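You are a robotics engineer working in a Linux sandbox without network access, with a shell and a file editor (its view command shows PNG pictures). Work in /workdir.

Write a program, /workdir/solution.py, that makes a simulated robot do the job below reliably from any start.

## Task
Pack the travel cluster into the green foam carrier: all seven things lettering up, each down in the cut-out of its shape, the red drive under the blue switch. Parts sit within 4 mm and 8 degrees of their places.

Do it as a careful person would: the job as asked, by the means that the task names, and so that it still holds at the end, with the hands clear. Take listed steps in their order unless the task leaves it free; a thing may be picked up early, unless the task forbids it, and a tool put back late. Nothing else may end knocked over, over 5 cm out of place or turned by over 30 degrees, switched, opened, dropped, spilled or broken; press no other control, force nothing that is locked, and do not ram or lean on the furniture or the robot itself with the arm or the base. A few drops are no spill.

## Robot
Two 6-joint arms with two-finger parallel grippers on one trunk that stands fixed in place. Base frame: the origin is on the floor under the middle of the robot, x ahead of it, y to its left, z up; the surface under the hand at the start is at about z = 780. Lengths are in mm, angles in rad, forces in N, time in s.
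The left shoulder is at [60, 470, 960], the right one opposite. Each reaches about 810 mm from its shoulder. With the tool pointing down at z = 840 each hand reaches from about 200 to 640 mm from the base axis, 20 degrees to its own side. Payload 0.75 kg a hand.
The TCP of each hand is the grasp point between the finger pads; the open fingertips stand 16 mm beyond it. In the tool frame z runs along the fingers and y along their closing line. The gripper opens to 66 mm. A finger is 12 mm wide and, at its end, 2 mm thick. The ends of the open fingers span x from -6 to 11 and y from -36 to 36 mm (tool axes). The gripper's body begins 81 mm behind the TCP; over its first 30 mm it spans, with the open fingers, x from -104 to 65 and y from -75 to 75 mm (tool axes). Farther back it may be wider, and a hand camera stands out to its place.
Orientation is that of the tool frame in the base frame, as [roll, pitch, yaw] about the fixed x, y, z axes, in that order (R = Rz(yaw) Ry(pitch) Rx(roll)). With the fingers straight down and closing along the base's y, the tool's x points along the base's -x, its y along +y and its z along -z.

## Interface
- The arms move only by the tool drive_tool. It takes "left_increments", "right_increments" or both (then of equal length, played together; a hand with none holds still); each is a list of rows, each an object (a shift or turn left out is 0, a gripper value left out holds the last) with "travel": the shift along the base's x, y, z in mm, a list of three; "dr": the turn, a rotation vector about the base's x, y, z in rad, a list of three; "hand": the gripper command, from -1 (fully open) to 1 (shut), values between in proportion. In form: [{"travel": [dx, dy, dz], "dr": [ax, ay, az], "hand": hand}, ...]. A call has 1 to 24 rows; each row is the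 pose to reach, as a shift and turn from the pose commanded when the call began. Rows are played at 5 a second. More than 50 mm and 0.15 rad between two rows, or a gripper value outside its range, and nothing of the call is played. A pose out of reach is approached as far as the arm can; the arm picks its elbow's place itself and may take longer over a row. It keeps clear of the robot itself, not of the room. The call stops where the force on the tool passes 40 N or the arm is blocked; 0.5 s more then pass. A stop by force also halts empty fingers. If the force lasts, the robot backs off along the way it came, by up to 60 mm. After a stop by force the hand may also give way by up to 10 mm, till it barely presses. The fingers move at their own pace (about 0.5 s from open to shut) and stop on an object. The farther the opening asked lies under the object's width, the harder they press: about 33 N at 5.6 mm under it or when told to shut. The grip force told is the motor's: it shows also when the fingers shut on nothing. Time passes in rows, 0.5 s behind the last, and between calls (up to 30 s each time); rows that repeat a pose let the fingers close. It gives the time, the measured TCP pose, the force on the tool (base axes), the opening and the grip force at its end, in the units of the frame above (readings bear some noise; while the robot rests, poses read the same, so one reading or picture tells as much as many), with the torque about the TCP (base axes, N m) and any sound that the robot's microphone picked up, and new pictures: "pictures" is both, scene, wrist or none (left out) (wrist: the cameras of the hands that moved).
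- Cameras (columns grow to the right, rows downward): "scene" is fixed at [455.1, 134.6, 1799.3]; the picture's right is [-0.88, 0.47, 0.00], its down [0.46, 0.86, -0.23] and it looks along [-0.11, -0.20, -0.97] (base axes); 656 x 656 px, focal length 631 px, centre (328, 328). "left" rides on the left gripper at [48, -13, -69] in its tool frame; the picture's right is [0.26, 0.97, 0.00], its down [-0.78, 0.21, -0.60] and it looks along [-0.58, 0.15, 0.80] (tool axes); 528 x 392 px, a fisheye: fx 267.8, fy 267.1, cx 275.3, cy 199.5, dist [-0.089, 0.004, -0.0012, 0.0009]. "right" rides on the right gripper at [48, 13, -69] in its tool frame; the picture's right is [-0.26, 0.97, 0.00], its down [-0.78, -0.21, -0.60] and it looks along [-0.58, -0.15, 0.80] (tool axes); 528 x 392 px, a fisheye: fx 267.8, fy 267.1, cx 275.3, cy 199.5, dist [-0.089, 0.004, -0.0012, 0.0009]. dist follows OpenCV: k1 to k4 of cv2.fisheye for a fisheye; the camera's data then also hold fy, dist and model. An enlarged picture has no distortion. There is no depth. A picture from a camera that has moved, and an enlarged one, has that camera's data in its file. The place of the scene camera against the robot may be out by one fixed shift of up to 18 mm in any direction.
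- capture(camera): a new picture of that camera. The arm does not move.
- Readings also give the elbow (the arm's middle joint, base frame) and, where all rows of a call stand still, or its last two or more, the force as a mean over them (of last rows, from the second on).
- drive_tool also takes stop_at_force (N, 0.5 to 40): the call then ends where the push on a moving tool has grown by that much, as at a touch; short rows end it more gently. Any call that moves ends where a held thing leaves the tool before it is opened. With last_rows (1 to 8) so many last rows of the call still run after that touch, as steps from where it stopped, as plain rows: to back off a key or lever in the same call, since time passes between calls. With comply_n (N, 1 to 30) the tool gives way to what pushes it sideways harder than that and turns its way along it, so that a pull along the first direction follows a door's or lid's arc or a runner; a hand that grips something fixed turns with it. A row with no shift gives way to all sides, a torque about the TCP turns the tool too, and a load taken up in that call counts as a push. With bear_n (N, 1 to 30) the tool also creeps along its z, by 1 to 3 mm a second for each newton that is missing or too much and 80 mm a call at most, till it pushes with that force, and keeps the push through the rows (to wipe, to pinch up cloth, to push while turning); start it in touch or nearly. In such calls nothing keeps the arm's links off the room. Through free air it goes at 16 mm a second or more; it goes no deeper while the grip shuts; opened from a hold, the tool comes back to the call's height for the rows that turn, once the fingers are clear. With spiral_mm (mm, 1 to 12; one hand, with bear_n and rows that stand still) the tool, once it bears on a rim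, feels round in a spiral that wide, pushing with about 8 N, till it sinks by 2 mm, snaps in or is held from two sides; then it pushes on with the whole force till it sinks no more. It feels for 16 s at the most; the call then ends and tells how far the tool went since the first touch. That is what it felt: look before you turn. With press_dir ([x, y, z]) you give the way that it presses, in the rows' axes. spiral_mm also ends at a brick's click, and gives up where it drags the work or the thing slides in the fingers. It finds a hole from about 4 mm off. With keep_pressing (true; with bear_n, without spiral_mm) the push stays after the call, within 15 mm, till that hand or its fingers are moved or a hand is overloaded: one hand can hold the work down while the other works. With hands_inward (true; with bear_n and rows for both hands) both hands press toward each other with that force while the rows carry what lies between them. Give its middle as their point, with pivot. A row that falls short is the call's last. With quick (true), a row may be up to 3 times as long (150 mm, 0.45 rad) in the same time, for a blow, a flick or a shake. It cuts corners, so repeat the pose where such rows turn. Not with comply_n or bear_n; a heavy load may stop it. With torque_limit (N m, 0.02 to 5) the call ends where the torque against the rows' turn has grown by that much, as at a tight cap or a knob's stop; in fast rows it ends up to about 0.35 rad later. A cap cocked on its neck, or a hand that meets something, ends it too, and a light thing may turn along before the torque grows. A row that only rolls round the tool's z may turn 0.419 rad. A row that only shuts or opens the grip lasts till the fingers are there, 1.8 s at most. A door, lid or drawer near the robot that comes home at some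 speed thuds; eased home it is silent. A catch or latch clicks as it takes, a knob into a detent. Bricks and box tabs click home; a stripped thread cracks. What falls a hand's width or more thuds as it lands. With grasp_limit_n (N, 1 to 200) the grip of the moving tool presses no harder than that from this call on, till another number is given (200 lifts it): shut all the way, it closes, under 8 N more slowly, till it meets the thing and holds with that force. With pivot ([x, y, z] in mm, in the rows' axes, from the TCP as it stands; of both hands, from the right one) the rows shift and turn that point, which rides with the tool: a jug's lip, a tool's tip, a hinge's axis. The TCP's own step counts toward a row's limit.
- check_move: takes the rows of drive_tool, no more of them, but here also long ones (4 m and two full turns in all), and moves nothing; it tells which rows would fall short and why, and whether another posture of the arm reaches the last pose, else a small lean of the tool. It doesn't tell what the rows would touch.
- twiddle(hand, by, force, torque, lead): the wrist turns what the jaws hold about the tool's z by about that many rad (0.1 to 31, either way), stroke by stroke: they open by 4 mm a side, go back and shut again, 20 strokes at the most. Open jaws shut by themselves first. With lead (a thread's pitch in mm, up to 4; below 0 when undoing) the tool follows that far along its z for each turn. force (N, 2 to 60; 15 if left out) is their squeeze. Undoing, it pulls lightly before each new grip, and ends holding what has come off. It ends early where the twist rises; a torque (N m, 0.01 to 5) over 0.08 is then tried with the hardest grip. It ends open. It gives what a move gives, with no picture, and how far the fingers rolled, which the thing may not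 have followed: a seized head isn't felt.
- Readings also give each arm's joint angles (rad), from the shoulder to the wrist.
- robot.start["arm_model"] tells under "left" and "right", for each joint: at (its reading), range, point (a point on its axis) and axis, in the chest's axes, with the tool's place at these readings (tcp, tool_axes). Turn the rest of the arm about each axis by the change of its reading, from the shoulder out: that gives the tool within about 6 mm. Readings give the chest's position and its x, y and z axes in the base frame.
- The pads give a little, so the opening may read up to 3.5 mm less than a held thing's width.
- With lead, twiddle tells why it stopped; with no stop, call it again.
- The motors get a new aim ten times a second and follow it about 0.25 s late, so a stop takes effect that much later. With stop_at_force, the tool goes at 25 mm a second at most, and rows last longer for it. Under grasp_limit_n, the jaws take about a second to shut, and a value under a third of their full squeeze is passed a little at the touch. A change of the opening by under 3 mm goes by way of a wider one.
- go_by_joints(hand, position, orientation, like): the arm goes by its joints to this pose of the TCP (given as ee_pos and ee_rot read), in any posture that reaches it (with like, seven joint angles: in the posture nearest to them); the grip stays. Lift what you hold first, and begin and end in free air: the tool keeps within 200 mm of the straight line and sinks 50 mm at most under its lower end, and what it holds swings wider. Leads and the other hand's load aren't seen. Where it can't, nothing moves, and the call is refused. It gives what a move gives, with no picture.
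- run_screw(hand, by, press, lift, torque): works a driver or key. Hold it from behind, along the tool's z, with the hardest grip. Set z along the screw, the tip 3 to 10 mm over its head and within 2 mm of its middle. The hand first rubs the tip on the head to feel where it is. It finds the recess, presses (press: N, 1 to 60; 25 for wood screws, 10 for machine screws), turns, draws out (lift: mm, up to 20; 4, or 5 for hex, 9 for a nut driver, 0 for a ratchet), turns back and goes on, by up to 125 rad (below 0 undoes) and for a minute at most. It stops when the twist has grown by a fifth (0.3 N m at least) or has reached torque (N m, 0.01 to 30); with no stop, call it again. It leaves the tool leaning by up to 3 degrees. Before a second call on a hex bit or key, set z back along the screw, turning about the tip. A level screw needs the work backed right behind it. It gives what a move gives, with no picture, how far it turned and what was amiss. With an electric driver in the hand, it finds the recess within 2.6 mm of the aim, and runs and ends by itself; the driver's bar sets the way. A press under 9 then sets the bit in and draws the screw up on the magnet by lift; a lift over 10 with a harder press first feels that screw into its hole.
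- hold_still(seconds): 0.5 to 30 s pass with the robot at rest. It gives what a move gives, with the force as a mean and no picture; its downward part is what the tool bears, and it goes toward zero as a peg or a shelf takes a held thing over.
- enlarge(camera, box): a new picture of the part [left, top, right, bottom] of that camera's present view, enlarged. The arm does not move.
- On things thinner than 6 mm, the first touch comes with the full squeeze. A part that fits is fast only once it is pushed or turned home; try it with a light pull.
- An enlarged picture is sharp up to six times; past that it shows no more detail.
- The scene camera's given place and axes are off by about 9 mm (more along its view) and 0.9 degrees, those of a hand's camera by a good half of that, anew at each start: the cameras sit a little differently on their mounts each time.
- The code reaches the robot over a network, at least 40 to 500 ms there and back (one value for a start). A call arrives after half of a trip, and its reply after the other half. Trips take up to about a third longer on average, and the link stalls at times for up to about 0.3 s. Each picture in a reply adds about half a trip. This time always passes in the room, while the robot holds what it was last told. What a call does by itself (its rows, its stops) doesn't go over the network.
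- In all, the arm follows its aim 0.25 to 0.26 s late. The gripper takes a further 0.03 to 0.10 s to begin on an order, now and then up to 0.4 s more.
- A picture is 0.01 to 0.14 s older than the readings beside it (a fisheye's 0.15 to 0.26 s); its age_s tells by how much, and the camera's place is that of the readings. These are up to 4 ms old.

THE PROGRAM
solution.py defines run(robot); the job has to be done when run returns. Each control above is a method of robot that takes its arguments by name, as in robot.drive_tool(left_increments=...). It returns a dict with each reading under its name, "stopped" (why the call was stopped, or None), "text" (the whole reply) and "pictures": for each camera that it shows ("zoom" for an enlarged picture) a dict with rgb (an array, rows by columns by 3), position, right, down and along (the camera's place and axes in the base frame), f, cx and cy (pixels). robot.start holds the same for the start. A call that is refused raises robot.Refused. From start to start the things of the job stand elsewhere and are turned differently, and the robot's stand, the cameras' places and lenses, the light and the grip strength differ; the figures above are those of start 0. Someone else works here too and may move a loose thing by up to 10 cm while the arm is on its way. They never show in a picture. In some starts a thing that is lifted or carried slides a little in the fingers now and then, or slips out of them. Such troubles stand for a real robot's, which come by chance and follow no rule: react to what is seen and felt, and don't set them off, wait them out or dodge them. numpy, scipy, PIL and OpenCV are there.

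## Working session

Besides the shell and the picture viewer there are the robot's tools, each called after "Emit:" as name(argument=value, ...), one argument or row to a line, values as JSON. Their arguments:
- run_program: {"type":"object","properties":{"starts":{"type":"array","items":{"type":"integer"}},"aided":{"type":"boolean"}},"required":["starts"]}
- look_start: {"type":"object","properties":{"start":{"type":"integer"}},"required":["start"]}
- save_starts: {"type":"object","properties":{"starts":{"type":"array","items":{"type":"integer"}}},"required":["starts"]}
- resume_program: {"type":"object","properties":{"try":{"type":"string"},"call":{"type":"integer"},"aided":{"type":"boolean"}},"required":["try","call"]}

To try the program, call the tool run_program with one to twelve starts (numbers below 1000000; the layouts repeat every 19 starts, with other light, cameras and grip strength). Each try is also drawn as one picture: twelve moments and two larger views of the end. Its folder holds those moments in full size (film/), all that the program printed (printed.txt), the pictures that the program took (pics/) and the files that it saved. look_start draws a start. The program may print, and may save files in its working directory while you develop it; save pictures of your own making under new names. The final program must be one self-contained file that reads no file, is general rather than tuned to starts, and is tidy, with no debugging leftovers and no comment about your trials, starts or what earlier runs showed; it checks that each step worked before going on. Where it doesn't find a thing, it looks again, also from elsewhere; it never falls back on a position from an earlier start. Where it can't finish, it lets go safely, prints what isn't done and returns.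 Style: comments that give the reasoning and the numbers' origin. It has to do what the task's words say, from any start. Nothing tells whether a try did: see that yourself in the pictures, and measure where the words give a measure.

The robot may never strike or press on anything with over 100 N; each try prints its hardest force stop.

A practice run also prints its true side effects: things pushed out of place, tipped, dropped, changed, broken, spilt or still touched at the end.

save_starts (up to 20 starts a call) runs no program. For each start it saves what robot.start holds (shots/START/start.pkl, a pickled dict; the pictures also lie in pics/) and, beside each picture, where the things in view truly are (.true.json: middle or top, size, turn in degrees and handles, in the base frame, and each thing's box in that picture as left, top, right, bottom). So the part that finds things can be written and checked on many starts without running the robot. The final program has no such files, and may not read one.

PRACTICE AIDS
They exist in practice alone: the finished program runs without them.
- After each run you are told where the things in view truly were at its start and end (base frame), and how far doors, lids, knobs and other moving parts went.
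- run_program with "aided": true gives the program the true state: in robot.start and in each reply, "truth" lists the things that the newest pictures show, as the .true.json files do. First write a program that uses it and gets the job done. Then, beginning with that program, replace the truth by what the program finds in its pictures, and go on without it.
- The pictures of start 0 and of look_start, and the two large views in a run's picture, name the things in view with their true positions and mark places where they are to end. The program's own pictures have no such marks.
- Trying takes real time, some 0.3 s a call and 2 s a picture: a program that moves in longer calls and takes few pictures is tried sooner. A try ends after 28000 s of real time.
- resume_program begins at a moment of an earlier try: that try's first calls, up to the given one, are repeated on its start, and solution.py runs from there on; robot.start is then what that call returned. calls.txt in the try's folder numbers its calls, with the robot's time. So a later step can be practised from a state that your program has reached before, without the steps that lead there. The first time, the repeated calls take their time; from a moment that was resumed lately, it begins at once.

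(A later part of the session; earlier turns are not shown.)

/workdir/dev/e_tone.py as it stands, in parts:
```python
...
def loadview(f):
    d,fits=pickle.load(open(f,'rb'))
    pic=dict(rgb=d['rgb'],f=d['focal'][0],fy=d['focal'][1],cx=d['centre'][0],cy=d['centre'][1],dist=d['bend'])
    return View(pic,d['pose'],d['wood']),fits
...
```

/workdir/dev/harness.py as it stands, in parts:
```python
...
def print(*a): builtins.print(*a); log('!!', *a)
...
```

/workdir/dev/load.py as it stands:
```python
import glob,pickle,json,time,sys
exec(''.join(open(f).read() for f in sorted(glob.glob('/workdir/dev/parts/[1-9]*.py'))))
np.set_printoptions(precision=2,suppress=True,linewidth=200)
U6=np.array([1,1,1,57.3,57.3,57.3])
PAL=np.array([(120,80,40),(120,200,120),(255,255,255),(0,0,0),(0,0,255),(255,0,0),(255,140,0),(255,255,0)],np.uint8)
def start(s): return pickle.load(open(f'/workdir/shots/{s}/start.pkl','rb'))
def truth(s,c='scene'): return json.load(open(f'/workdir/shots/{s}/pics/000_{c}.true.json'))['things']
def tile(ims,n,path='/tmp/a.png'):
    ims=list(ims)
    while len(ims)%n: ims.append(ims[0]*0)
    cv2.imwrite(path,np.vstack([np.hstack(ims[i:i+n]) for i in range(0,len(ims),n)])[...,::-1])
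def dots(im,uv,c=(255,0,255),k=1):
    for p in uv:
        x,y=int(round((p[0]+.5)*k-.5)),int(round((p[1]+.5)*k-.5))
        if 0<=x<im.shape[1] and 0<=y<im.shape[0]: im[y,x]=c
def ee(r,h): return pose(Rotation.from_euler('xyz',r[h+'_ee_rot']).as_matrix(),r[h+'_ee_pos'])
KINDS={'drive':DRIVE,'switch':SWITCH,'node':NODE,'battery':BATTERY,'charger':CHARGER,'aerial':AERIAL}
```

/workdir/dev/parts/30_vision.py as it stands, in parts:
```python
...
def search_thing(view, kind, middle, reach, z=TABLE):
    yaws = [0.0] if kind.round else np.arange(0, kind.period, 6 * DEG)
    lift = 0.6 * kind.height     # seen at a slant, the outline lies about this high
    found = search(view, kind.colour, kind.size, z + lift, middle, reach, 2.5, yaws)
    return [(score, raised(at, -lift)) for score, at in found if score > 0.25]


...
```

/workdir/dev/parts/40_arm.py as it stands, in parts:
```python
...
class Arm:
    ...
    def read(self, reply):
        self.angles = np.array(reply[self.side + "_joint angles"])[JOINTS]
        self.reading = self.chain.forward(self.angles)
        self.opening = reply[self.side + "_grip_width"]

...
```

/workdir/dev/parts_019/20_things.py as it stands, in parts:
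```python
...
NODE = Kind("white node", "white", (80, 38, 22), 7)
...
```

```bash
cd /workdir/dev; cat parts/30_vision.py; cat e_tone.py | head -30; grep -m40 -nE "#[0-9]+ S" ../runs/021_start92/log.txt | cut -c1-200
```

```text
# ---------------------------------------------------------------- pictures
# A pixel's tone is (log red/green, log blue/green, log green) less that of the table's wood in the
# same camera, which takes out colour cast and brightness. Each colour is a line of tones, from
# pale under glare to full, with the range of its log green.

COLOURS = {
    "wood": ([(-0.03, 0.04), (0.1, -0.08)], (-1.3, 0.35)),
    "foam": ([(-0.29, 0.2), (-0.29, 0.13), (-0.38, 0.0)], (-1.2, 0.8)),
    "white": ([(-0.09, 0.2), (-0.3, 0.38), (-0.32, 0.47)], (-0.1, 1.0)),
    "black": ([(0.0, 0.2), (-0.16, 0.31), (-0.3, 0.47)], (-3.0, -0.3)),
    "blue": ([(-0.42, 0.6), (-0.58, 0.75), (-1.1, 1.1)], (-1.6, 0.3)),
    "red": ([(0.25, 0.3), (0.44, 0.27), (0.9, 0.1), (1.4, 0.15)], (-2.0, 0.2)),
    "orange": ([(0.15, 0.05), (0.45, -0.45), (0.6, -0.8), (0.9, -1.4)], (-0.1, 0.5)),
    "yellow": ([(-0.2, -0.12), (-0.18, -0.35), (0.0, -0.6), (0.05, -1.6)], (0.0, 0.9)),
}
TONE_LOW, TONE_STEP, TONE_BINS = np.array([-1.2, -1.8, -2.6]), np.array([0.04, 0.04, 0.1]), (66, 76, 36)


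def colour_table():
    """For each bin of tones the number of the nearest colour."""
    tones = TONE_LOW + TONE_STEP * (np.moveaxis(np.indices(TONE_BINS), 0, -1) + 0.5)
    distances = []
    for line, (dark, bright) in COLOURS.values():
        dots = np.vstack([np.linspace(a, b, 12) for a, b in zip(line, line[1:])])
        off_line = norm(tones[:, :, 0, None, :2] - dots).min(-1)[..., None]
        distances.append(np.hypot(off_line, 0.5 * (tones[..., 2] - np.clip(tones[..., 2], dark, bright))))
    return np.argmin(distances, 0).astype(np.uint8)


COLOUR_TABLE = colour_table()


def tone_bins(tones):
    return np.clip((tones - TONE_LOW) / TONE_STEP, 0, np.array(TONE_BINS) - 1).astype(int)


def sample(image, pixels):
    pixels = np.asarray(pixels, np.float32)
    return cv2.remap(image, pixels[..., 0], pixels[..., 1], cv2.INTER_LINEAR)


def grid(middle, reach, step, z):
    """Points of a level square; rows run along y, columns along x."""
    marks = np.arange(-reach, reach + step / 2, step)
    x, y = np.meshgrid(middle[0] + marks, middle[1] + marks)
    return np.dstack([x, y, np.full_like(x, z)])


def camera_pose(picture):
    axes = np.transpose([picture["right"], picture["down"], picture["along"]])
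    return pose(Rotation.from_matrix(axes).as_matrix(), picture["position"])


class View:
    """A picture with the pose of its camera. `clear` marks the pixels that may be judged."""

    def __init__(self, picture, at, wood=None):
        self.pose, self.rgb, self.bend = at, picture["rgb"], picture.get("dist")
        self.focal = np.array([picture["f"], picture.get("fy", picture["f"])])
        self.centre = np.array([picture["cx"], picture["cy"]])
        self.light = ((self.rgb.astype(np.float32) / 255 + 0.055) / 1.055) ** 2.4
        self.clear = np.ones(self.rgb.shape[:2], np.float32)
        if self.bend is not None:    # the fisheye's circle ends 267 px from its centre
            rows, columns = np.indices(self.clear.shape)
            self.clear[np.hypot(columns - self.centre[0], rows - self.centre[1]) > 261] = 0
        red, green, blue = cv2.split(np.log(cv2.GaussianBlur(self.rgb.astype(np.float32), (0, 0), 0.6) + 6))
        self.tone = np.dstack([red - green, blue - green, green])
        self.wood = self.wood_tone() if wood is None else wood
        self.tone -= self.wood
        self.colours = COLOUR_TABLE[tuple(np.moveaxis(tone_bins(self.tone), -1, 0))]

    def wood_tone(self):
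        """The median of what is brown on the table in front of the robot."""
        pixels = self.project(grid((600, 0), 300, 4, TABLE))
        tones = sample(self.tone, pixels)[sample(self.clear, pixels) > 0.99]
        brown = tones[(np.abs(tones[:, :2] - [0.35, -0.5]) < 0.25).all(1)]
        return np.median(brown, 0) if len(brown) > 100 else np.array([0.32, -0.47, 4.75], np.float32)

    def project(self, points):
        seen = apply(inverse(self.pose), points)
        if self.bend is None:
            return seen[..., :2] / np.maximum(seen[..., 2:], 1e-3) * self.focal + self.centre
        angle = np.arctan2(norm(seen[..., :2]), seen[..., 2])
        inside = np.minimum(angle, 1.3) ** 2
        radius = angle * (1 + sum(k * inside ** (i + 1) for i, k in enumerate(self.bend)))
        return unit(seen[..., :2]) * radius[..., None] * self.focal + self.centre

    def shows(self, *colours):
        return np.float32([colour in colours for colour in COLOURS])[self.colours]

    def silhouette(self, points):
        """Those of a convex body's points that make its outline, in order."""
        rays = points - self.pose[:3, 3]
        ahead = unit(unit(rays).mean(0))
        across = unit(np.cross(self.pose[:3, 1], ahead))
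        flat = rays @ np.c_[across, np.cross(ahead, across)] / np.maximum(rays @ ahead, 1)[:, None]
        return points[cv2.convexHull(flat.astype(np.float32) * 1000, returnPoints=False)[:, 0]]

    def outline(self, points, sunk_to=-np.inf):
        """Points along a convex body's outline above a height, and at each the way off the body."""
        corners = self.silhouette(np.c_[points[:, :2], np.maximum(points[:, 2], sunk_to)])
        line, ahead = along_edges(corners, 1.5)
        outward = unit(np.cross(ahead, line - self.pose[:3, 3]))
        return line, outward * np.sign(((line - corners.mean(0)) * outward).sum(1))[:, None]

    def beside(self, points, outline):
        """Which points show at least 5 px outside an outline."""
        return (unit(points - self.pose[:3, 3]) @ outline[1].T).max(1) > 5 / self.focal[0]

    def without(self, bodies, margin=3):
        """The same view with what these convex bodies cover left unjudged."""
        other = copy.copy(self)
        other.clear = self.clear.copy()
        for points in bodies:
            line = self.project(self.outline(points)[0])
            line = np.round(np.clip(line, -2000, 2000)).astype(np.int32)
            cv2.fillPoly(other.clear, [line], 0)
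            cv2.polylines(other.clear, [line], True, 0, 2 * margin)
        return other

    def from_above(self, image, points):
        """An image's values at points of the room, and how well each is seen."""
        pixels = self.project(points)
        seen = sample(self.clear, pixels)
        return sample(image, pixels) * seen, seen


# ---------------------------------------------------------------- finding things roughly

def search(view, colour, size, z, middle, reach, step, yaws):
    """Where level rectangles (with one yaw: discs) of a colour lie: [(score, pose)], best first.

    The score is the share of the colour inside the shape, less a fine for the same colour in a
    ring round it; what is hidden counts for little."""
    points = grid(middle, reach + size[0] / 2, step, z)
    found, seen = view.from_above(view.shows(colour), points)
    found = cv2.morphologyEx(found, cv2.MORPH_CLOSE, np.ones((5, 5)))    # fills in the lettering
    pad = int((norm(size[:2]) / 2 + 12) / step) + 1
    spots = grid((0, 0), pad * step, step, 0)
    outside = [(np.abs(spots @ turn([0, 0, yaw]))[..., :2] - size[:2] / 2).max(-1) for yaw in yaws]
    if len(yaws) == 1:
        outside = [norm(spots) - size[0] / 2]
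    kernels = [[(area / area.sum()).astype(np.float32) for area in (gap < 0, (gap > 4) & (gap < 12))]
               for gap in outside]
    padded = [np.pad(image, pad) for image in (found, seen)]
    out = []
    for left, top, wide, high, area in cv2.connectedComponentsWithStats(np.uint8(found > 0.5))[2][1:]:
        if not 0.2 < area * step ** 2 / (size[0] * size[1]) < 8:
            continue
        parts = [image[top:top + high + 2 * pad, left:left + wide + 2 * pad] for image in padded]
        scores = []
        for pair in kernels:
            (inner, inner_seen), (ring, ring_seen) = (
                [cv2.matchTemplate(part, kernel, cv2.TM_CCORR) for part in parts] for kernel in pair)
            scores.append(inner / (0.7 * inner_seen + 0.3) - 1.5 * ring / (0.7 * ring_seen + 0.3))
        yaw, row, column = np.unravel_index(np.argmax(scores), np.shape(scores))
        place = points[top + row, left + column]
        if norm(place[:2] - middle[:2]) < reach:
            out.append((np.max(scores), level(*place, yaws[yaw])))
    return sorted(out, key=lambda hit: -hit[0])


def search_thing(view, kind, middle, reach, z=TABLE):
    yaws = [0.0] if kind.round else np.arange(0, kind.period, 6 * DEG)
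    lift = 0.6 * kind.height     # seen at a slant, the outline lies about this high
    found = search(view, kind.colour, kind.size, z + lift, middle, reach, 2.5, yaws)
    return [(score, raised(at, -lift)) for score, at in found if score > 0.25]


def find_table(view):
    """The table's near edge and its two ends, as rows (x, y, offset) that give distances beyond them.

    The floor is as brown as the table, but has no grain. An end out of view is put where the view ends."""
    points = grid((450, 0), 750, 2, TABLE)
    grey, wood = (view.from_above(image, points)[0] for image in (view.tone[..., 2], view.shows("wood")))
    grain = gaussian_filter(np.minimum(np.abs(gaussian_filter(grey, 1) - gaussian_filter(grey, 2.5)), 0.06), 2)
    grain[grey < -0.7] = 0     # in deep shade it is the camera's noise
    ahead, middle = np.abs(points[..., 0] - 520) < 150, np.abs(points[..., 1]) < 450
    votes = np.where(grain > 0.45 * np.median(grain[ahead & middle & (wood > 0.5)]), 1, -2) * (wood > 0.5)
    votes[points[..., 0] < 180] = 0     # the robot's chest
    edges = []
    for heading, part in ((90, ahead), (-90, ahead), (180, middle)):
        lines = []
        for outward in about(2, np.radians(heading + np.arange(-3, 3.1, 0.5)))[:, :2, 0]:
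            distances = np.maximum((points[part][:, :2] - [520, 0]) @ outward, 0).astype(int)
            sums = np.cumsum(np.bincount(distances, votes[part]))
            lines.append((sums.max(), *outward, 10 - sums.argmax() - 520 * outward[0]))    # the blur adds 10 mm
        edges.append(max(lines)[1:])
        middle &= points[..., :2] @ edges[-1][:2] + edges[-1][2] < 0
    return np.array(edges)


# ---------------------------------------------------------------- fitting outlines closely

class Fit(namedtuple("Fit", "pose share count")):
    """Share and count are of the edge points in view that end within about a pixel of an edge."""

    @property
    def quality(self):
        return self.share * min(self.count / 60, 1)


class Probes:
    """Short lines of pixels across a model's edges, from inside to outside."""

    def __init__(self, view, points, outward, width):
        pixels = view.project(points)
        along = unit(view.project(points + 0.1 * np.cross(outward, unit(points - view.pose[:3, 3]))) - pixels)
        normals = along[:, ::-1] * [1, -1]
        normals *= np.sign(((view.project(points + 0.1 * outward) - pixels) * normals).sum(1))[:, None]
        self.view, self.width = view, width
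        self.step = max(0.5, width / 8)
        self.half = int(max(2.5, 0.6 * width) / self.step)     # samples on each side of an edge
        count = int(width / self.step) + self.half
        self.offsets = (np.arange(-count, count) + 0.5) * self.step
        lines = pixels[:, None] + normals[:, None] * self.offsets[:, None]
        keep = sample(view.clear, lines)[:, count - self.half:count + self.half].min(1) > 0.99
        keep &= norm(normals) > 0.5
        self.points, self.pixels, self.normals = points[keep], pixels[keep], normals[keep]
        self.lines, self.along = lines[keep], along[keep]

    def values(self, image):
        return sum(sample(image, self.lines + side * self.along[:, None]) for side in (-1, 0, 1)) / 3

    def drop(self, values):
        """At each place along the lines: the mean just inside less the mean just outside."""
        sums = np.cumsum(np.insert(values, 0, 0, axis=1), 1) / self.half
        h = self.half
        return 2 * sums[:, h:-h] - sums[:, :-2 * h] - sums[:, 2 * h:]

    def pick(self, strength, least):
        """The offset of the strongest near edge on each line, and whether there is one."""
        places = self.offsets[self.half - 1:-self.half] + self.step / 2
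        strength = strength * (self.drop(np.abs(np.gradient(self.values(self.view.clear), axis=1))) == 0)
        best = (strength - 0.4 * least * np.abs(places) / self.width).argmax(1)
        rows = np.arange(len(best))
        offsets, found = places[best], strength[rows, best] > least
        if self.step == 0.5:
            # Blur mixes light evenly, so the edge lies in the middle of the change in light.
            light = self.values(self.view.light)
            change = np.maximum(-(np.diff(light, axis=1) * self.drop(light)[rows, best][:, None]).sum(-1), 0)
            middles = self.offsets[1:] - self.step / 2
            weights = change ** 2 * (np.abs(middles - offsets[:, None]) < 2.2) + 1e-20
            offsets = np.clip((weights * middles).sum(1) / weights.sum(1), offsets - 1.5, offsets + 1.5)
        return offsets, found

    def colour_edges(self, colour):
        """Edges of a body, by the tones that this very picture shows inside and outside it."""
        bins = tuple(np.moveaxis(tone_bins(self.values(self.view.tone)) // 2, -1, 0))
        is_colour = self.values(self.view.shows(colour))
        sure = self.values(self.view.clear) * np.minimum(np.abs(self.offsets) / self.width, 1)
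        counts = []
        for weights in ((self.offsets < 0) * (0.2 + 0.8 * is_colour), (self.offsets > 0) * (1 - 0.8 * is_colour)):
            table = np.zeros(np.array(TONE_BINS) // 2)
            np.add.at(table, bins, weights * sure)
            counts.append(gaussian_filter(table, 0.6)[bins] + 0.01)
        return self.pick(self.drop(counts[0] / (counts[0] + counts[1])), 0.3)

    def dark_edges(self):
        return self.pick(-self.drop(self.values(self.view.tone)[..., 2]), 0.15)

    def foam_edges(self):
        """Edges of the foam's top, which is brighter than the walls and the shell beside it."""
        foam = self.values(self.view.shows("foam", "white"))
        on_foam = np.cumsum(np.insert(foam, 0, 0, axis=1), 1)
        on_foam = (on_foam[:, self.half:-self.half] - on_foam[:, :-2 * self.half]) / self.half > 0.5
        darker = self.drop(self.values(self.view.tone)[..., 2])
        return self.pick((np.minimum(darker, 0.15) + 0.1 * darker) * on_foam, 0.035)


def fit(view, at, edges, widths, expected, doubt):
    """Move a model's pose till its edges lie on those of the picture.

    edges(at) gives sets of (points, outward, how to find them, their play in mm). `doubt` tells
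    how far the model may lie from the expected pose (3 in mm, 3 in rad, in its own axes)."""
    for width in widths:
        sets = []
        for points, outward, find, play in edges(at):
            probes = Probes(view, points, outward, width) if len(points) else None
            if probes and len(probes.points):
                offsets, found = find(probes)
                sets.append((probes.points, probes.pixels + probes.normals * offsets[:, None], probes.normals,
                             found, play * view.focal[0] / norm(probes.points - view.pose[:3, 3])))
        if sum(len(one[0]) for one in sets) < 10:
            return Fit(at, 0.0, 0)
        points, goal, normals, found, play = (np.concatenate(part) for part in zip(*sets))
        points = apply(inverse(at), points)
        for scale in np.array([1.0, 0.5, 0.25, 0.2]) * width:
            pixels = view.project(apply(at, points))
            miss = ((goal - pixels) * normals).sum(1)
            slope = np.transpose([((view.project(apply(at, points + axis * 0.01)) - pixels) * normals).sum(1)
                                  for axis in np.eye(3)]) / 0.01
            slope = np.c_[slope, np.cross(points, slope)]
            # Neighbouring points err together, so each counts as if it were 1.5 px uncertain or more.
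            weights = found / (1 + (miss / (scale + play)) ** 2) / (max(1.5, 0.6 * width) + 2 * play) ** 2
            off = difference(inverse(at) @ expected, np.eye(4))
            step = np.linalg.solve((slope.T * weights) @ slope + np.diag(doubt ** -2.0),
                                   (slope.T * weights) @ miss + off / doubt ** 2)
            at = at @ pose(turn(step[3:]), step[:3])
    good = found & (np.abs(miss) < 1.2 + play)
    return Fit(at, good.mean(), good.sum())


def spread(xy, z, tilt, yaw):
    return np.array([xy, xy, z, tilt * DEG, tilt * DEG, yaw * DEG])


def widths_for(view, at, reach):
    """Shrinking search widths in px, for a pose that may be `reach` mm off."""
    first = np.clip(reach * view.focal[0] / norm(at[:3, 3] - view.pose[:3, 3]), 4, 36)
    return list(np.geomspace(first, 2, int(np.log(first / 2) / 0.35) + 2))


def fit_thing(view, kind, at, doubt, sunk_to=-np.inf):
    """`sunk_to` is the height of the rim that hides a thing's lower part."""
    def edges(body, at):
        yield *view.outline(apply(at, body), sunk_to), partial(Probes.colour_edges, colour=kind.colour), 0

    shapes = [kind.hull]
    if kind.colour in ("black", "white") and view.bend is not None:
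        # Their sides may take on the table's tone, and then only the top stands out.
        shapes.append(kind.hull[kind.hull[:, 2] > kind.height - 2])
    return max((fit(view, at, partial(edges, body), widths_for(view, at, 1.5 * doubt[0]), at, doubt)
                for body in shapes), key=lambda result: result.quality)


def fit_carrier(view, at, doubt, packed=()):
    """Packed things hide the edges of their cut-outs, so their own outlines stand in for those."""
    packed = [pocket for pocket in packed if pocket is not DRIVE_POCKET]

    def edges(at):
        things = [view.outline(apply(at @ pocket.floor, pocket.kind.hull), at[2, 3]) for pocket in packed]
        foam = apply(at, FOAM_EDGES[0]), FOAM_EDGES[1] @ at[:3, :3].T
        for pocket, own in zip([None, *packed], [foam, *things]):
            points, outward = (part[::2 if pocket else 1] for part in own)
            free = np.all([view.beside(points, other) for other in things if other is not own]
                          + [np.ones(len(points))], 0)
            find = partial(Probes.colour_edges, colour=pocket.kind.colour) if pocket else Probes.foam_edges
            yield points[free], outward[free], find, CLEARANCE if pocket else 0

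    return fit(view, at, edges, widths_for(view, at, 1.5 * doubt[0]), at, doubt)


def fit_fingers(view, tool, opening):
    """The tool's pose as the hand camera sees it. The camera sits some 5 mm off its given place."""
    points, outward, eye = [], [], apply(inverse(tool), view.pose[:3, 3])
    for side in (-1, 1):
        corners = finger(FINGER_OUTLINE, side, opening)
        middle = corners.mean(0)
        for a, b in zip(corners, corners[1:]):
            line = np.linspace(a, b, int(min(norm(b - a) / 0.4, 30)) + 2)[1:-1]
            away = unit(np.cross(b - a, eye - line))
            points.append(line)
            outward.append(away * np.sign(((line - middle) * away).sum(1))[:, None])
    points, outward = np.vstack(points), np.vstack(outward)
    across, deep = np.arange(-14, 15, 1.4), np.arange(-24, 25, 3.0)
    shifts = np.array(list(itertools.product(across, across, deep))) @ view.pose[:3, :3].T @ tool[:3, :3]
    # Light, capped a little under the wood's, shows the outline but hardly the finger's own edges.
    bright = np.minimum(np.exp(2 * view.tone[..., 2]), 0.7)
    inner, outer = (sample(bright, view.project(apply(tool, (points + by * outward)[::3] + shifts[:, None])))
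                    for by in (-1.2, 1.2))

    def edges(at):
        yield apply(at, points), outward @ at[:3, :3].T, Probes.dark_edges, 0

    fits = [fit(view, tool @ pose(np.eye(3), shift), edges, (5, 3, 2), tool, spread(7, 7, 0.5, 0.5))
            for shift in shifts[np.argsort((inner - outer).mean(1))[:4]]]
    return max(fits, key=lambda result: result.count)


def lettering(view, kind, at):
    """The fine detail on a thing's top as a unit vector. It is alike only within about a pixel."""
    points = grid((0, 0), kind.length / 2, 0.5, kind.height).reshape(-1, 3)
    points = points[gap_to(points[:, None] * [1, 1, 0], kind, np.eye(4)) < -3.5]
    grey = np.sqrt(view.light.mean(2))
    detail = cv2.GaussianBlur(grey, (0, 0), 1) - cv2.GaussianBlur(grey, (0, 0), 3)
    return unit(sample(detail, view.project(apply(at, points))[None])[0])


def best_fit(fits):
    """The first very good one of fits made as they are needed, or else the best."""
    best = Fit(None, 0.0, 0)
    for result in fits:
        best = max(best, result, key=lambda one: one.quality)
        if best.quality > 0.86:
            break
    return best


def nudged(at, shift, tilt):
    """A pose, and then others round it to start a fit from."""
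    steps = [(0, 0, 0), (shift, 0, 0), (-shift, 0, 0), (0, 0, shift), (0, 0, -shift), (0, shift, 0), (0, -shift, 0)]
    tilts = [(0, tilt, 0), (0, -tilt, 0), (tilt, 0, 0), (-tilt, 0, 0)] if tilt else []
    return [at @ level(*step) for step in steps] + [at @ pose(turn(np.radians(way)), 0) for way in tilts]


def like(kind, at, near):
    """Of the turns in which a thing looks the same, the one nearest to another pose's."""
    off = yaw_of(at) - yaw_of(near)
    return at @ level(0, 0, 0, (0 if kind.round else wrap(off, kind.period)) - off)


def find_carrier(view, near, reach, doubt, packed=()):
    """The carrier within `reach` of a pose; with no pose, anywhere and either way round."""
    def starts():
        if near is not None:
            yield near
        middle = np.array([480, 0]) if near is None else near[:2, 3]
        yaws = np.arange(-90, 90, 4) * DEG + (0 if near is None else yaw_of(near))
        for _, at in search(view, "foam", FOAM, FOAM_TOP, middle, reach, 5, yaws)[:2]:
            for along, flip in itertools.product((0, -20, 20), (0, np.pi) if near is None else (0,)):
                yield at @ level(along, 0, 0, flip)
        if near is not None:
            for x, y in itertools.product((-22, 0, 22), repeat=2):
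                yield near @ level(x, y, 0)

    return best_fit(fit_carrier(view, at, doubt, packed) for at in starts())
exec(open('load.py').read())
def loadview(f):
    d,fits=pickle.load(open(f,'rb'))
    pic=dict(rgb=d['rgb'],f=d['focal'][0],fy=d['focal'][1],cx=d['centre'][0],cy=d['centre'][1],dist=d['bend'])
    return View(pic,d['pose'],d['wood']),fits
if __name__=='__main__':
    ims=[]
    for n in ('052','053','055'):
        v,fits=loadview(f'../runs/020_start83/dbg/{n}.pkl')
        ims+=[cv2.resize(np.uint8(255*(v.rgb[50:250,160:420]/255)**0.6),None,fx=2,fy=2),cv2.resize(PAL[v.colours][50:250,160:420],None,fx=2,fy=2,interpolation=0)]
        if n!='055':
            x=260 if n=='052' else 250
            for y in range(66,112,3): print(n,y,v.tone[y,x-1:x+2].mean(0),v.rgb[y,x])
    tile(ims,2)
3:      #1 S carrier at [509.6  51.2 816.6] yaw 30.6 tilt 0.4 moved [ 0.5 -2.3  2.6  0.2 -0.3  0.6] q 1.00 602 n1
4:      #1 S carrier at [509.6  51.2 816.6] yaw 30.6 tilt 0.4 moved [ 0.5 -2.3  2.6  0.2 -0.3  0.6] q 1.00 602 n1
12:      #4 S carrier at [517.6  26.7 814. ] yaw 30.6 tilt 0.4 moved [ 0.  -0.   0.   0.2 -0.3  0. ] q 1.00 602 n1
13:      #4 S red drive at [ 276.2 -225.6  779.6] yaw 46.6 tilt 0.2 moved [-3.4  0.6 -0.4  0.2 -0.2 -1.4] q 0.84 140 n3
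14:      #4 S red drive at [910.  253.4 780. ] yaw -9.6 tilt 0.0 moved [ 3.5  4.4 -0.   0.   0.  -9.6] q 0.34 36 n3
15:      #4 S blue switch at [524.5 274.1 779.2] yaw 126.0 tilt 0.9 moved [-2.  -0.4 -0.8 -0.9  0.   0. ] q 1.00 222 n1
16:      #4 S white node at [ 335.1 -377.6  779.5] yaw 21.1 tilt 0.3 moved [ 0.1 -0.1 -0.5 -0.2 -0.2  3.1] q 0.70 124 n3
17:      #4 S white node at [219.3 -89.8 779.9] yaw 90.4 tilt 0.1 moved [-2.3  5.7 -0.1  0.   0.1  0.4] q 0.52 92 n3
18:      #4 S white node at [776.5  30.3 779.8] yaw 89.3 tilt 0.2 moved [10.3  3.5 -0.2 -0.2  0.  -0.7] q 0.56 99 n3
19:      #4 S white node at [ 22.  -42.5 780.4] yaw 88.1 tilt 0.0 moved [-7.5 10.5  0.4 -0.  -0.  -1.9] q 0.25 44 n3
20:      #4 S orange battery at [ 365.8 -217.7  779.5] yaw 73.2 tilt 0.7 moved [ 0.5  0.9 -0.5  0.7 -0.2  1.2] q 0.86 160 n2
21:      #4 S black charger at [ 587.2 -200.5  779.8] yaw 45.2 tilt 0.3 moved [ 0.6  1.6 -0.2 -0.2  0.2 -2.8] q 0.86 125 n3
22:      #4 S yellow aerial at [ 449.1 -407.8  779.9] yaw 7.7 tilt 0.1 moved [-0.9 -0.3 -0.1  0.   0.1  7.7] q 0.96 128 n1
39:      #9 S carrier at [434.1 -47.8 812.1] yaw 4.5 tilt 0.3 moved [-3.  -0.3 -1.9  0.2 -0.1  0.2] q 1.00 599 n1
40:      #9 S red drive at [ 276.2 -225.6  779.6] yaw 46.6 tilt 0.2 moved [-3.4  0.7 -0.4  0.2 -0.2 -1.4] q 0.83 139 n3
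41:      #9 S red drive at [910.  253.4 780. ] yaw -9.5 tilt 0.0 moved [ 3.5  4.4 -0.   0.   0.  -9.5] q 0.34 36 n3
42:      #9 S blue switch at [524.5 274.1 779.2] yaw 126.0 tilt 0.9 moved [-2.  -0.4 -0.8 -0.9  0.   0. ] q 1.00 222 n1
43:      #9 S white node at [ 335.1 -377.6  779.5] yaw 21.0 tilt 0.2 moved [ 0.1 -0.1 -0.5 -0.2 -0.2  3. ] q 0.70 124 n3
44:      #9 S white node at [219.3 -89.6 779.9] yaw 90.4 tilt 0.1 moved [-2.1  3.2 -0.1  0.   0.1  0.4] q 0.52 92 n3
45:      #9 S white node at [212.2  97.6 779.7] yaw 74.9 tilt 0.1 moved [  2.6  -7.2  -0.3  -0.    0.1 -15.1] q 0.45 80 n3
46:      #9 S white node at [868.8  30.3 779.9] yaw 88.6 tilt 0.0 moved [10.3  3.7 -0.1 -0.  -0.  -1.4] q 0.44 78 n3
47:      #9 S orange battery at [ 365.8 -217.7  779.6] yaw 73.2 tilt 0.7 moved [ 0.5  0.9 -0.4  0.7 -0.2  1.2] q 0.87 161 n2
48:      #9 S black charger at [ 587.2 -200.5  779.9] yaw 45.4 tilt 0.3 moved [ 0.6  1.6 -0.1 -0.2  0.2 -2.6] q 0.86 125 n3
49:      #9 S yellow aerial at [ 449.  -407.8  779.6] yaw -8.7 tilt 0.1 moved [-1.  -0.3 -0.4 -0.1  0.1 -8.7] q 0.93 124 n1
86:      #21 S carrier at [433.9 -48.3 812.5] yaw 4.7 tilt 0.2 moved [-3.2  0.1 -1.5  0.2 -0.   0.2] q 0.98 607 n1
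87:      #21 S red drive at [ 276.3 -225.5  779.6] yaw 46.6 tilt 0.2 moved [-3.3  0.7 -0.4  0.2 -0.2 -1.4] q 0.84 140 n3
88:      #21 S red drive at [910.1 253.4 780. ] yaw -9.7 tilt 0.0 moved [ 3.6  4.4 -0.   0.   0.  -9.7] q 0.34 36 n3
89:      #21 S blue switch at [524.5 274.1 779.2] yaw 126.0 tilt 0.9 moved [-2.  -0.4 -0.8 -0.9  0.   0. ] q 1.00 222 n1
90:      #21 S white node at [219.3 -89.6 779.9] yaw 90.5 tilt 0.1 moved [-2.1  3.2 -0.1  0.   0.1  0.5] q 0.53 93 n3
91:      #21 S white node at [212.2  97.7 779.7] yaw 74.7 tilt 0.1 moved [  2.7  -7.2  -0.3   0.    0.1 -15.3] q 0.46 81 n3
92:      #21 S white node at [776.2  16.7 779.7] yaw 89.8 tilt 0.3 moved [-3.3  3.8 -0.3 -0.3 -0.1 -0.2] q 0.56 99 n3
93:      #21 S orange battery at [ 365.8 -217.7  779.6] yaw 73.2 tilt 0.7 moved [ 0.5  0.9 -0.4  0.7 -0.2  1.2] q 0.84 156 n3
94:      #21 S black charger at [ 587.2 -200.5  779.9] yaw 45.3 tilt 0.3 moved [ 0.6  1.6 -0.1 -0.2  0.1 -2.7] q 0.86 126 n1
95:      #21 S yellow aerial at [ 449.1 -407.8  779.7] yaw -11.4 tilt 0.1 moved [ -0.9  -0.3  -0.3  -0.1   0.1 -11.4] q 0.94 125 n1
106:      #24 S carrier at [433.9 -48.3 812.5] yaw 4.7 tilt 0.2 moved [-0.  -0.  -1.5  0.2 -0.   0. ] q 0.98 607 n1
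107:      #24 S red drive at [ 276.3 -225.5  779.6] yaw 46.6 tilt 0.3 moved [-3.3  0.7 -0.4  0.2 -0.2 -1.4] q 0.83 139 n3
108:      #24 S red drive at [910.  253.4 780. ] yaw -9.6 tilt 0.0 moved [ 3.5  4.4 -0.   0.   0.  -9.6] q 0.34 36 n3
109:      #24 S blue switch at [524.4 274.1 779.2] yaw 126.1 tilt 0.9 moved [-2.  -0.3 -0.8 -0.9  0.   0.1] q 1.00 222 n1
110:      #24 S white node at [219.3 -89.5 779.9] yaw 90.5 tilt 0.1 moved [-2.   3.2 -0.1  0.   0.1  0.5] q 0.52 91 n3
111:      #24 S white node at [212.3  97.6 779.7] yaw 74.8 tilt 0.1 moved [  2.6  -7.3  -0.3   0.    0.1 -15.2] q 0.45 79 n3
```

```bash
cd /workdir/dev; sed -n 22,37p ../runs/021_start92/log.txt | cut -c1-220; cat > /tmp/v.py <<'E'
exec(open('e_tone.py').read().split("if __name__")[0])
ims=[]
for n in ('004','005','006','007'):
    try: v,fits=loadview(f'../runs/021_start92/dbg/{n}.pkl')
    except Exception as e: print(e); continue
    if n=='004':
        ims+=[cv2.resize(v.rgb[200:396,300:564],None,fx=2,fy=2),cv2.resize(PAL[v.colours][200:396,300:564],None,fx=2,fy=2,interpolation=0)]
        print(search_thing(v,NODE,np.array([450,0]),620).__len__(), [(round(s,2),a[:2,3]) for s,a in search_thing(v,NODE,np.array([450,0]),620)])
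    else: ims+=[cv2.imread(f'../runs/021_start92/dbg/{n}.png')[...,::-1],PAL[v.colours]]
ims=[cv2.resize(i,(528,392)) for i in ims]
tile(ims[:6],2)
E
python3 /tmp/v.py
```

```text
      #4 S yellow aerial at [ 449.1 -407.8  779.9] yaw 7.7 tilt 0.1 moved [-0.9 -0.3 -0.1  0.   0.1  7.7] q 0.96 128 n1
    go left [ 319.9  420.  1006.5] miss [ 0.8  1.6  0.3 -0.4 -0.3  0. ] open 66.0 
      #5 W white node at [528.5 282.2 774.5] yaw 126.5 tilt 0.7 moved [ 3.6  5.4 -5.5 -0.7 -0.   0.5] q 0.97 73 n1
      #5 W white node at [564.5 350.7 780.3] yaw 153.0 tilt 0.6 moved [-12.1  -0.7   0.3  -0.1  -0.6 -15. ] q 0.17 30 n3
    go left [ 224.3  517.  1115.8] miss [-1.5 -1.1 -0.8 -0.1  0.4  0.1] open 66.0 
  survey carrier [517.6  26.7] 30.6 [('drive', 276.0, -226.0, 780.0, 47), ('switch', 524.0, 274.0, 779.0, 126), ('node', 335.0, -378.0, 779.0, 21), ('battery', 366.0, -218.0, 780.0, 73), ('charger', 587.0, -200.0, 780.0,
== drag carrier [-80. -80. -30.] right lean -0 t=43 cpu=8 mem=675
    go right [439.6 -90.4 897. ] miss [ 1.5  2.4 12.2  1.1 -0.8 -0.1] open 55.9 
      #6 W carrier at [519.8  29.1 815.4] yaw 30.6 tilt 0.7 moved [ 3.1  1.   1.4  0.7  0.  -0. ] q 0.99 392 n1
    go right [442.1 -88.7 848. ] miss [-0.8  1.  -1.2  0.1 -0.  -0.1] open 55.9 
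      #7 W carrier at [520.   28.5 813.4] yaw 30.5 tilt 0.1 moved [-0.2  0.2 -0.6  0.   0.1 -0. ] q 0.97 364 n1
    go right [441.9 -88.6 822. ] miss [ 0.   1.5 -0.6  0.1  0.1 -0.1] open 55.9 
    go right [ 313.1 -114.4  822.3] miss [ 0.3  0.1 -3.3  0.5  0.8 -2.4] open 39.6 T
    go right [ 312.6 -114.4  825.6] miss [-1.   2.7  0.4  0.9  0.6 -0.5] open 39.6 
    go right [ 312.5 -116.1  870.1] miss [-0.4 -2.5 -5.6 -0.2  0.5  1. ] open 49.7 
      #8 W carrier at [437.1 -47.2 814.6] yaw 4.2 tilt 0.1 moved [-0.2  0.1  0.6  0.1 -0.1  0.9] q 1.00 371 n1
4 [(np.float32(0.95), array([ 335. , -377.5])), (np.float32(0.56), array([225. , -87.5])), (np.float32(0.46), array([780.,  20.])), (np.float32(0.29), array([ 32.5, -35. ]))]
```

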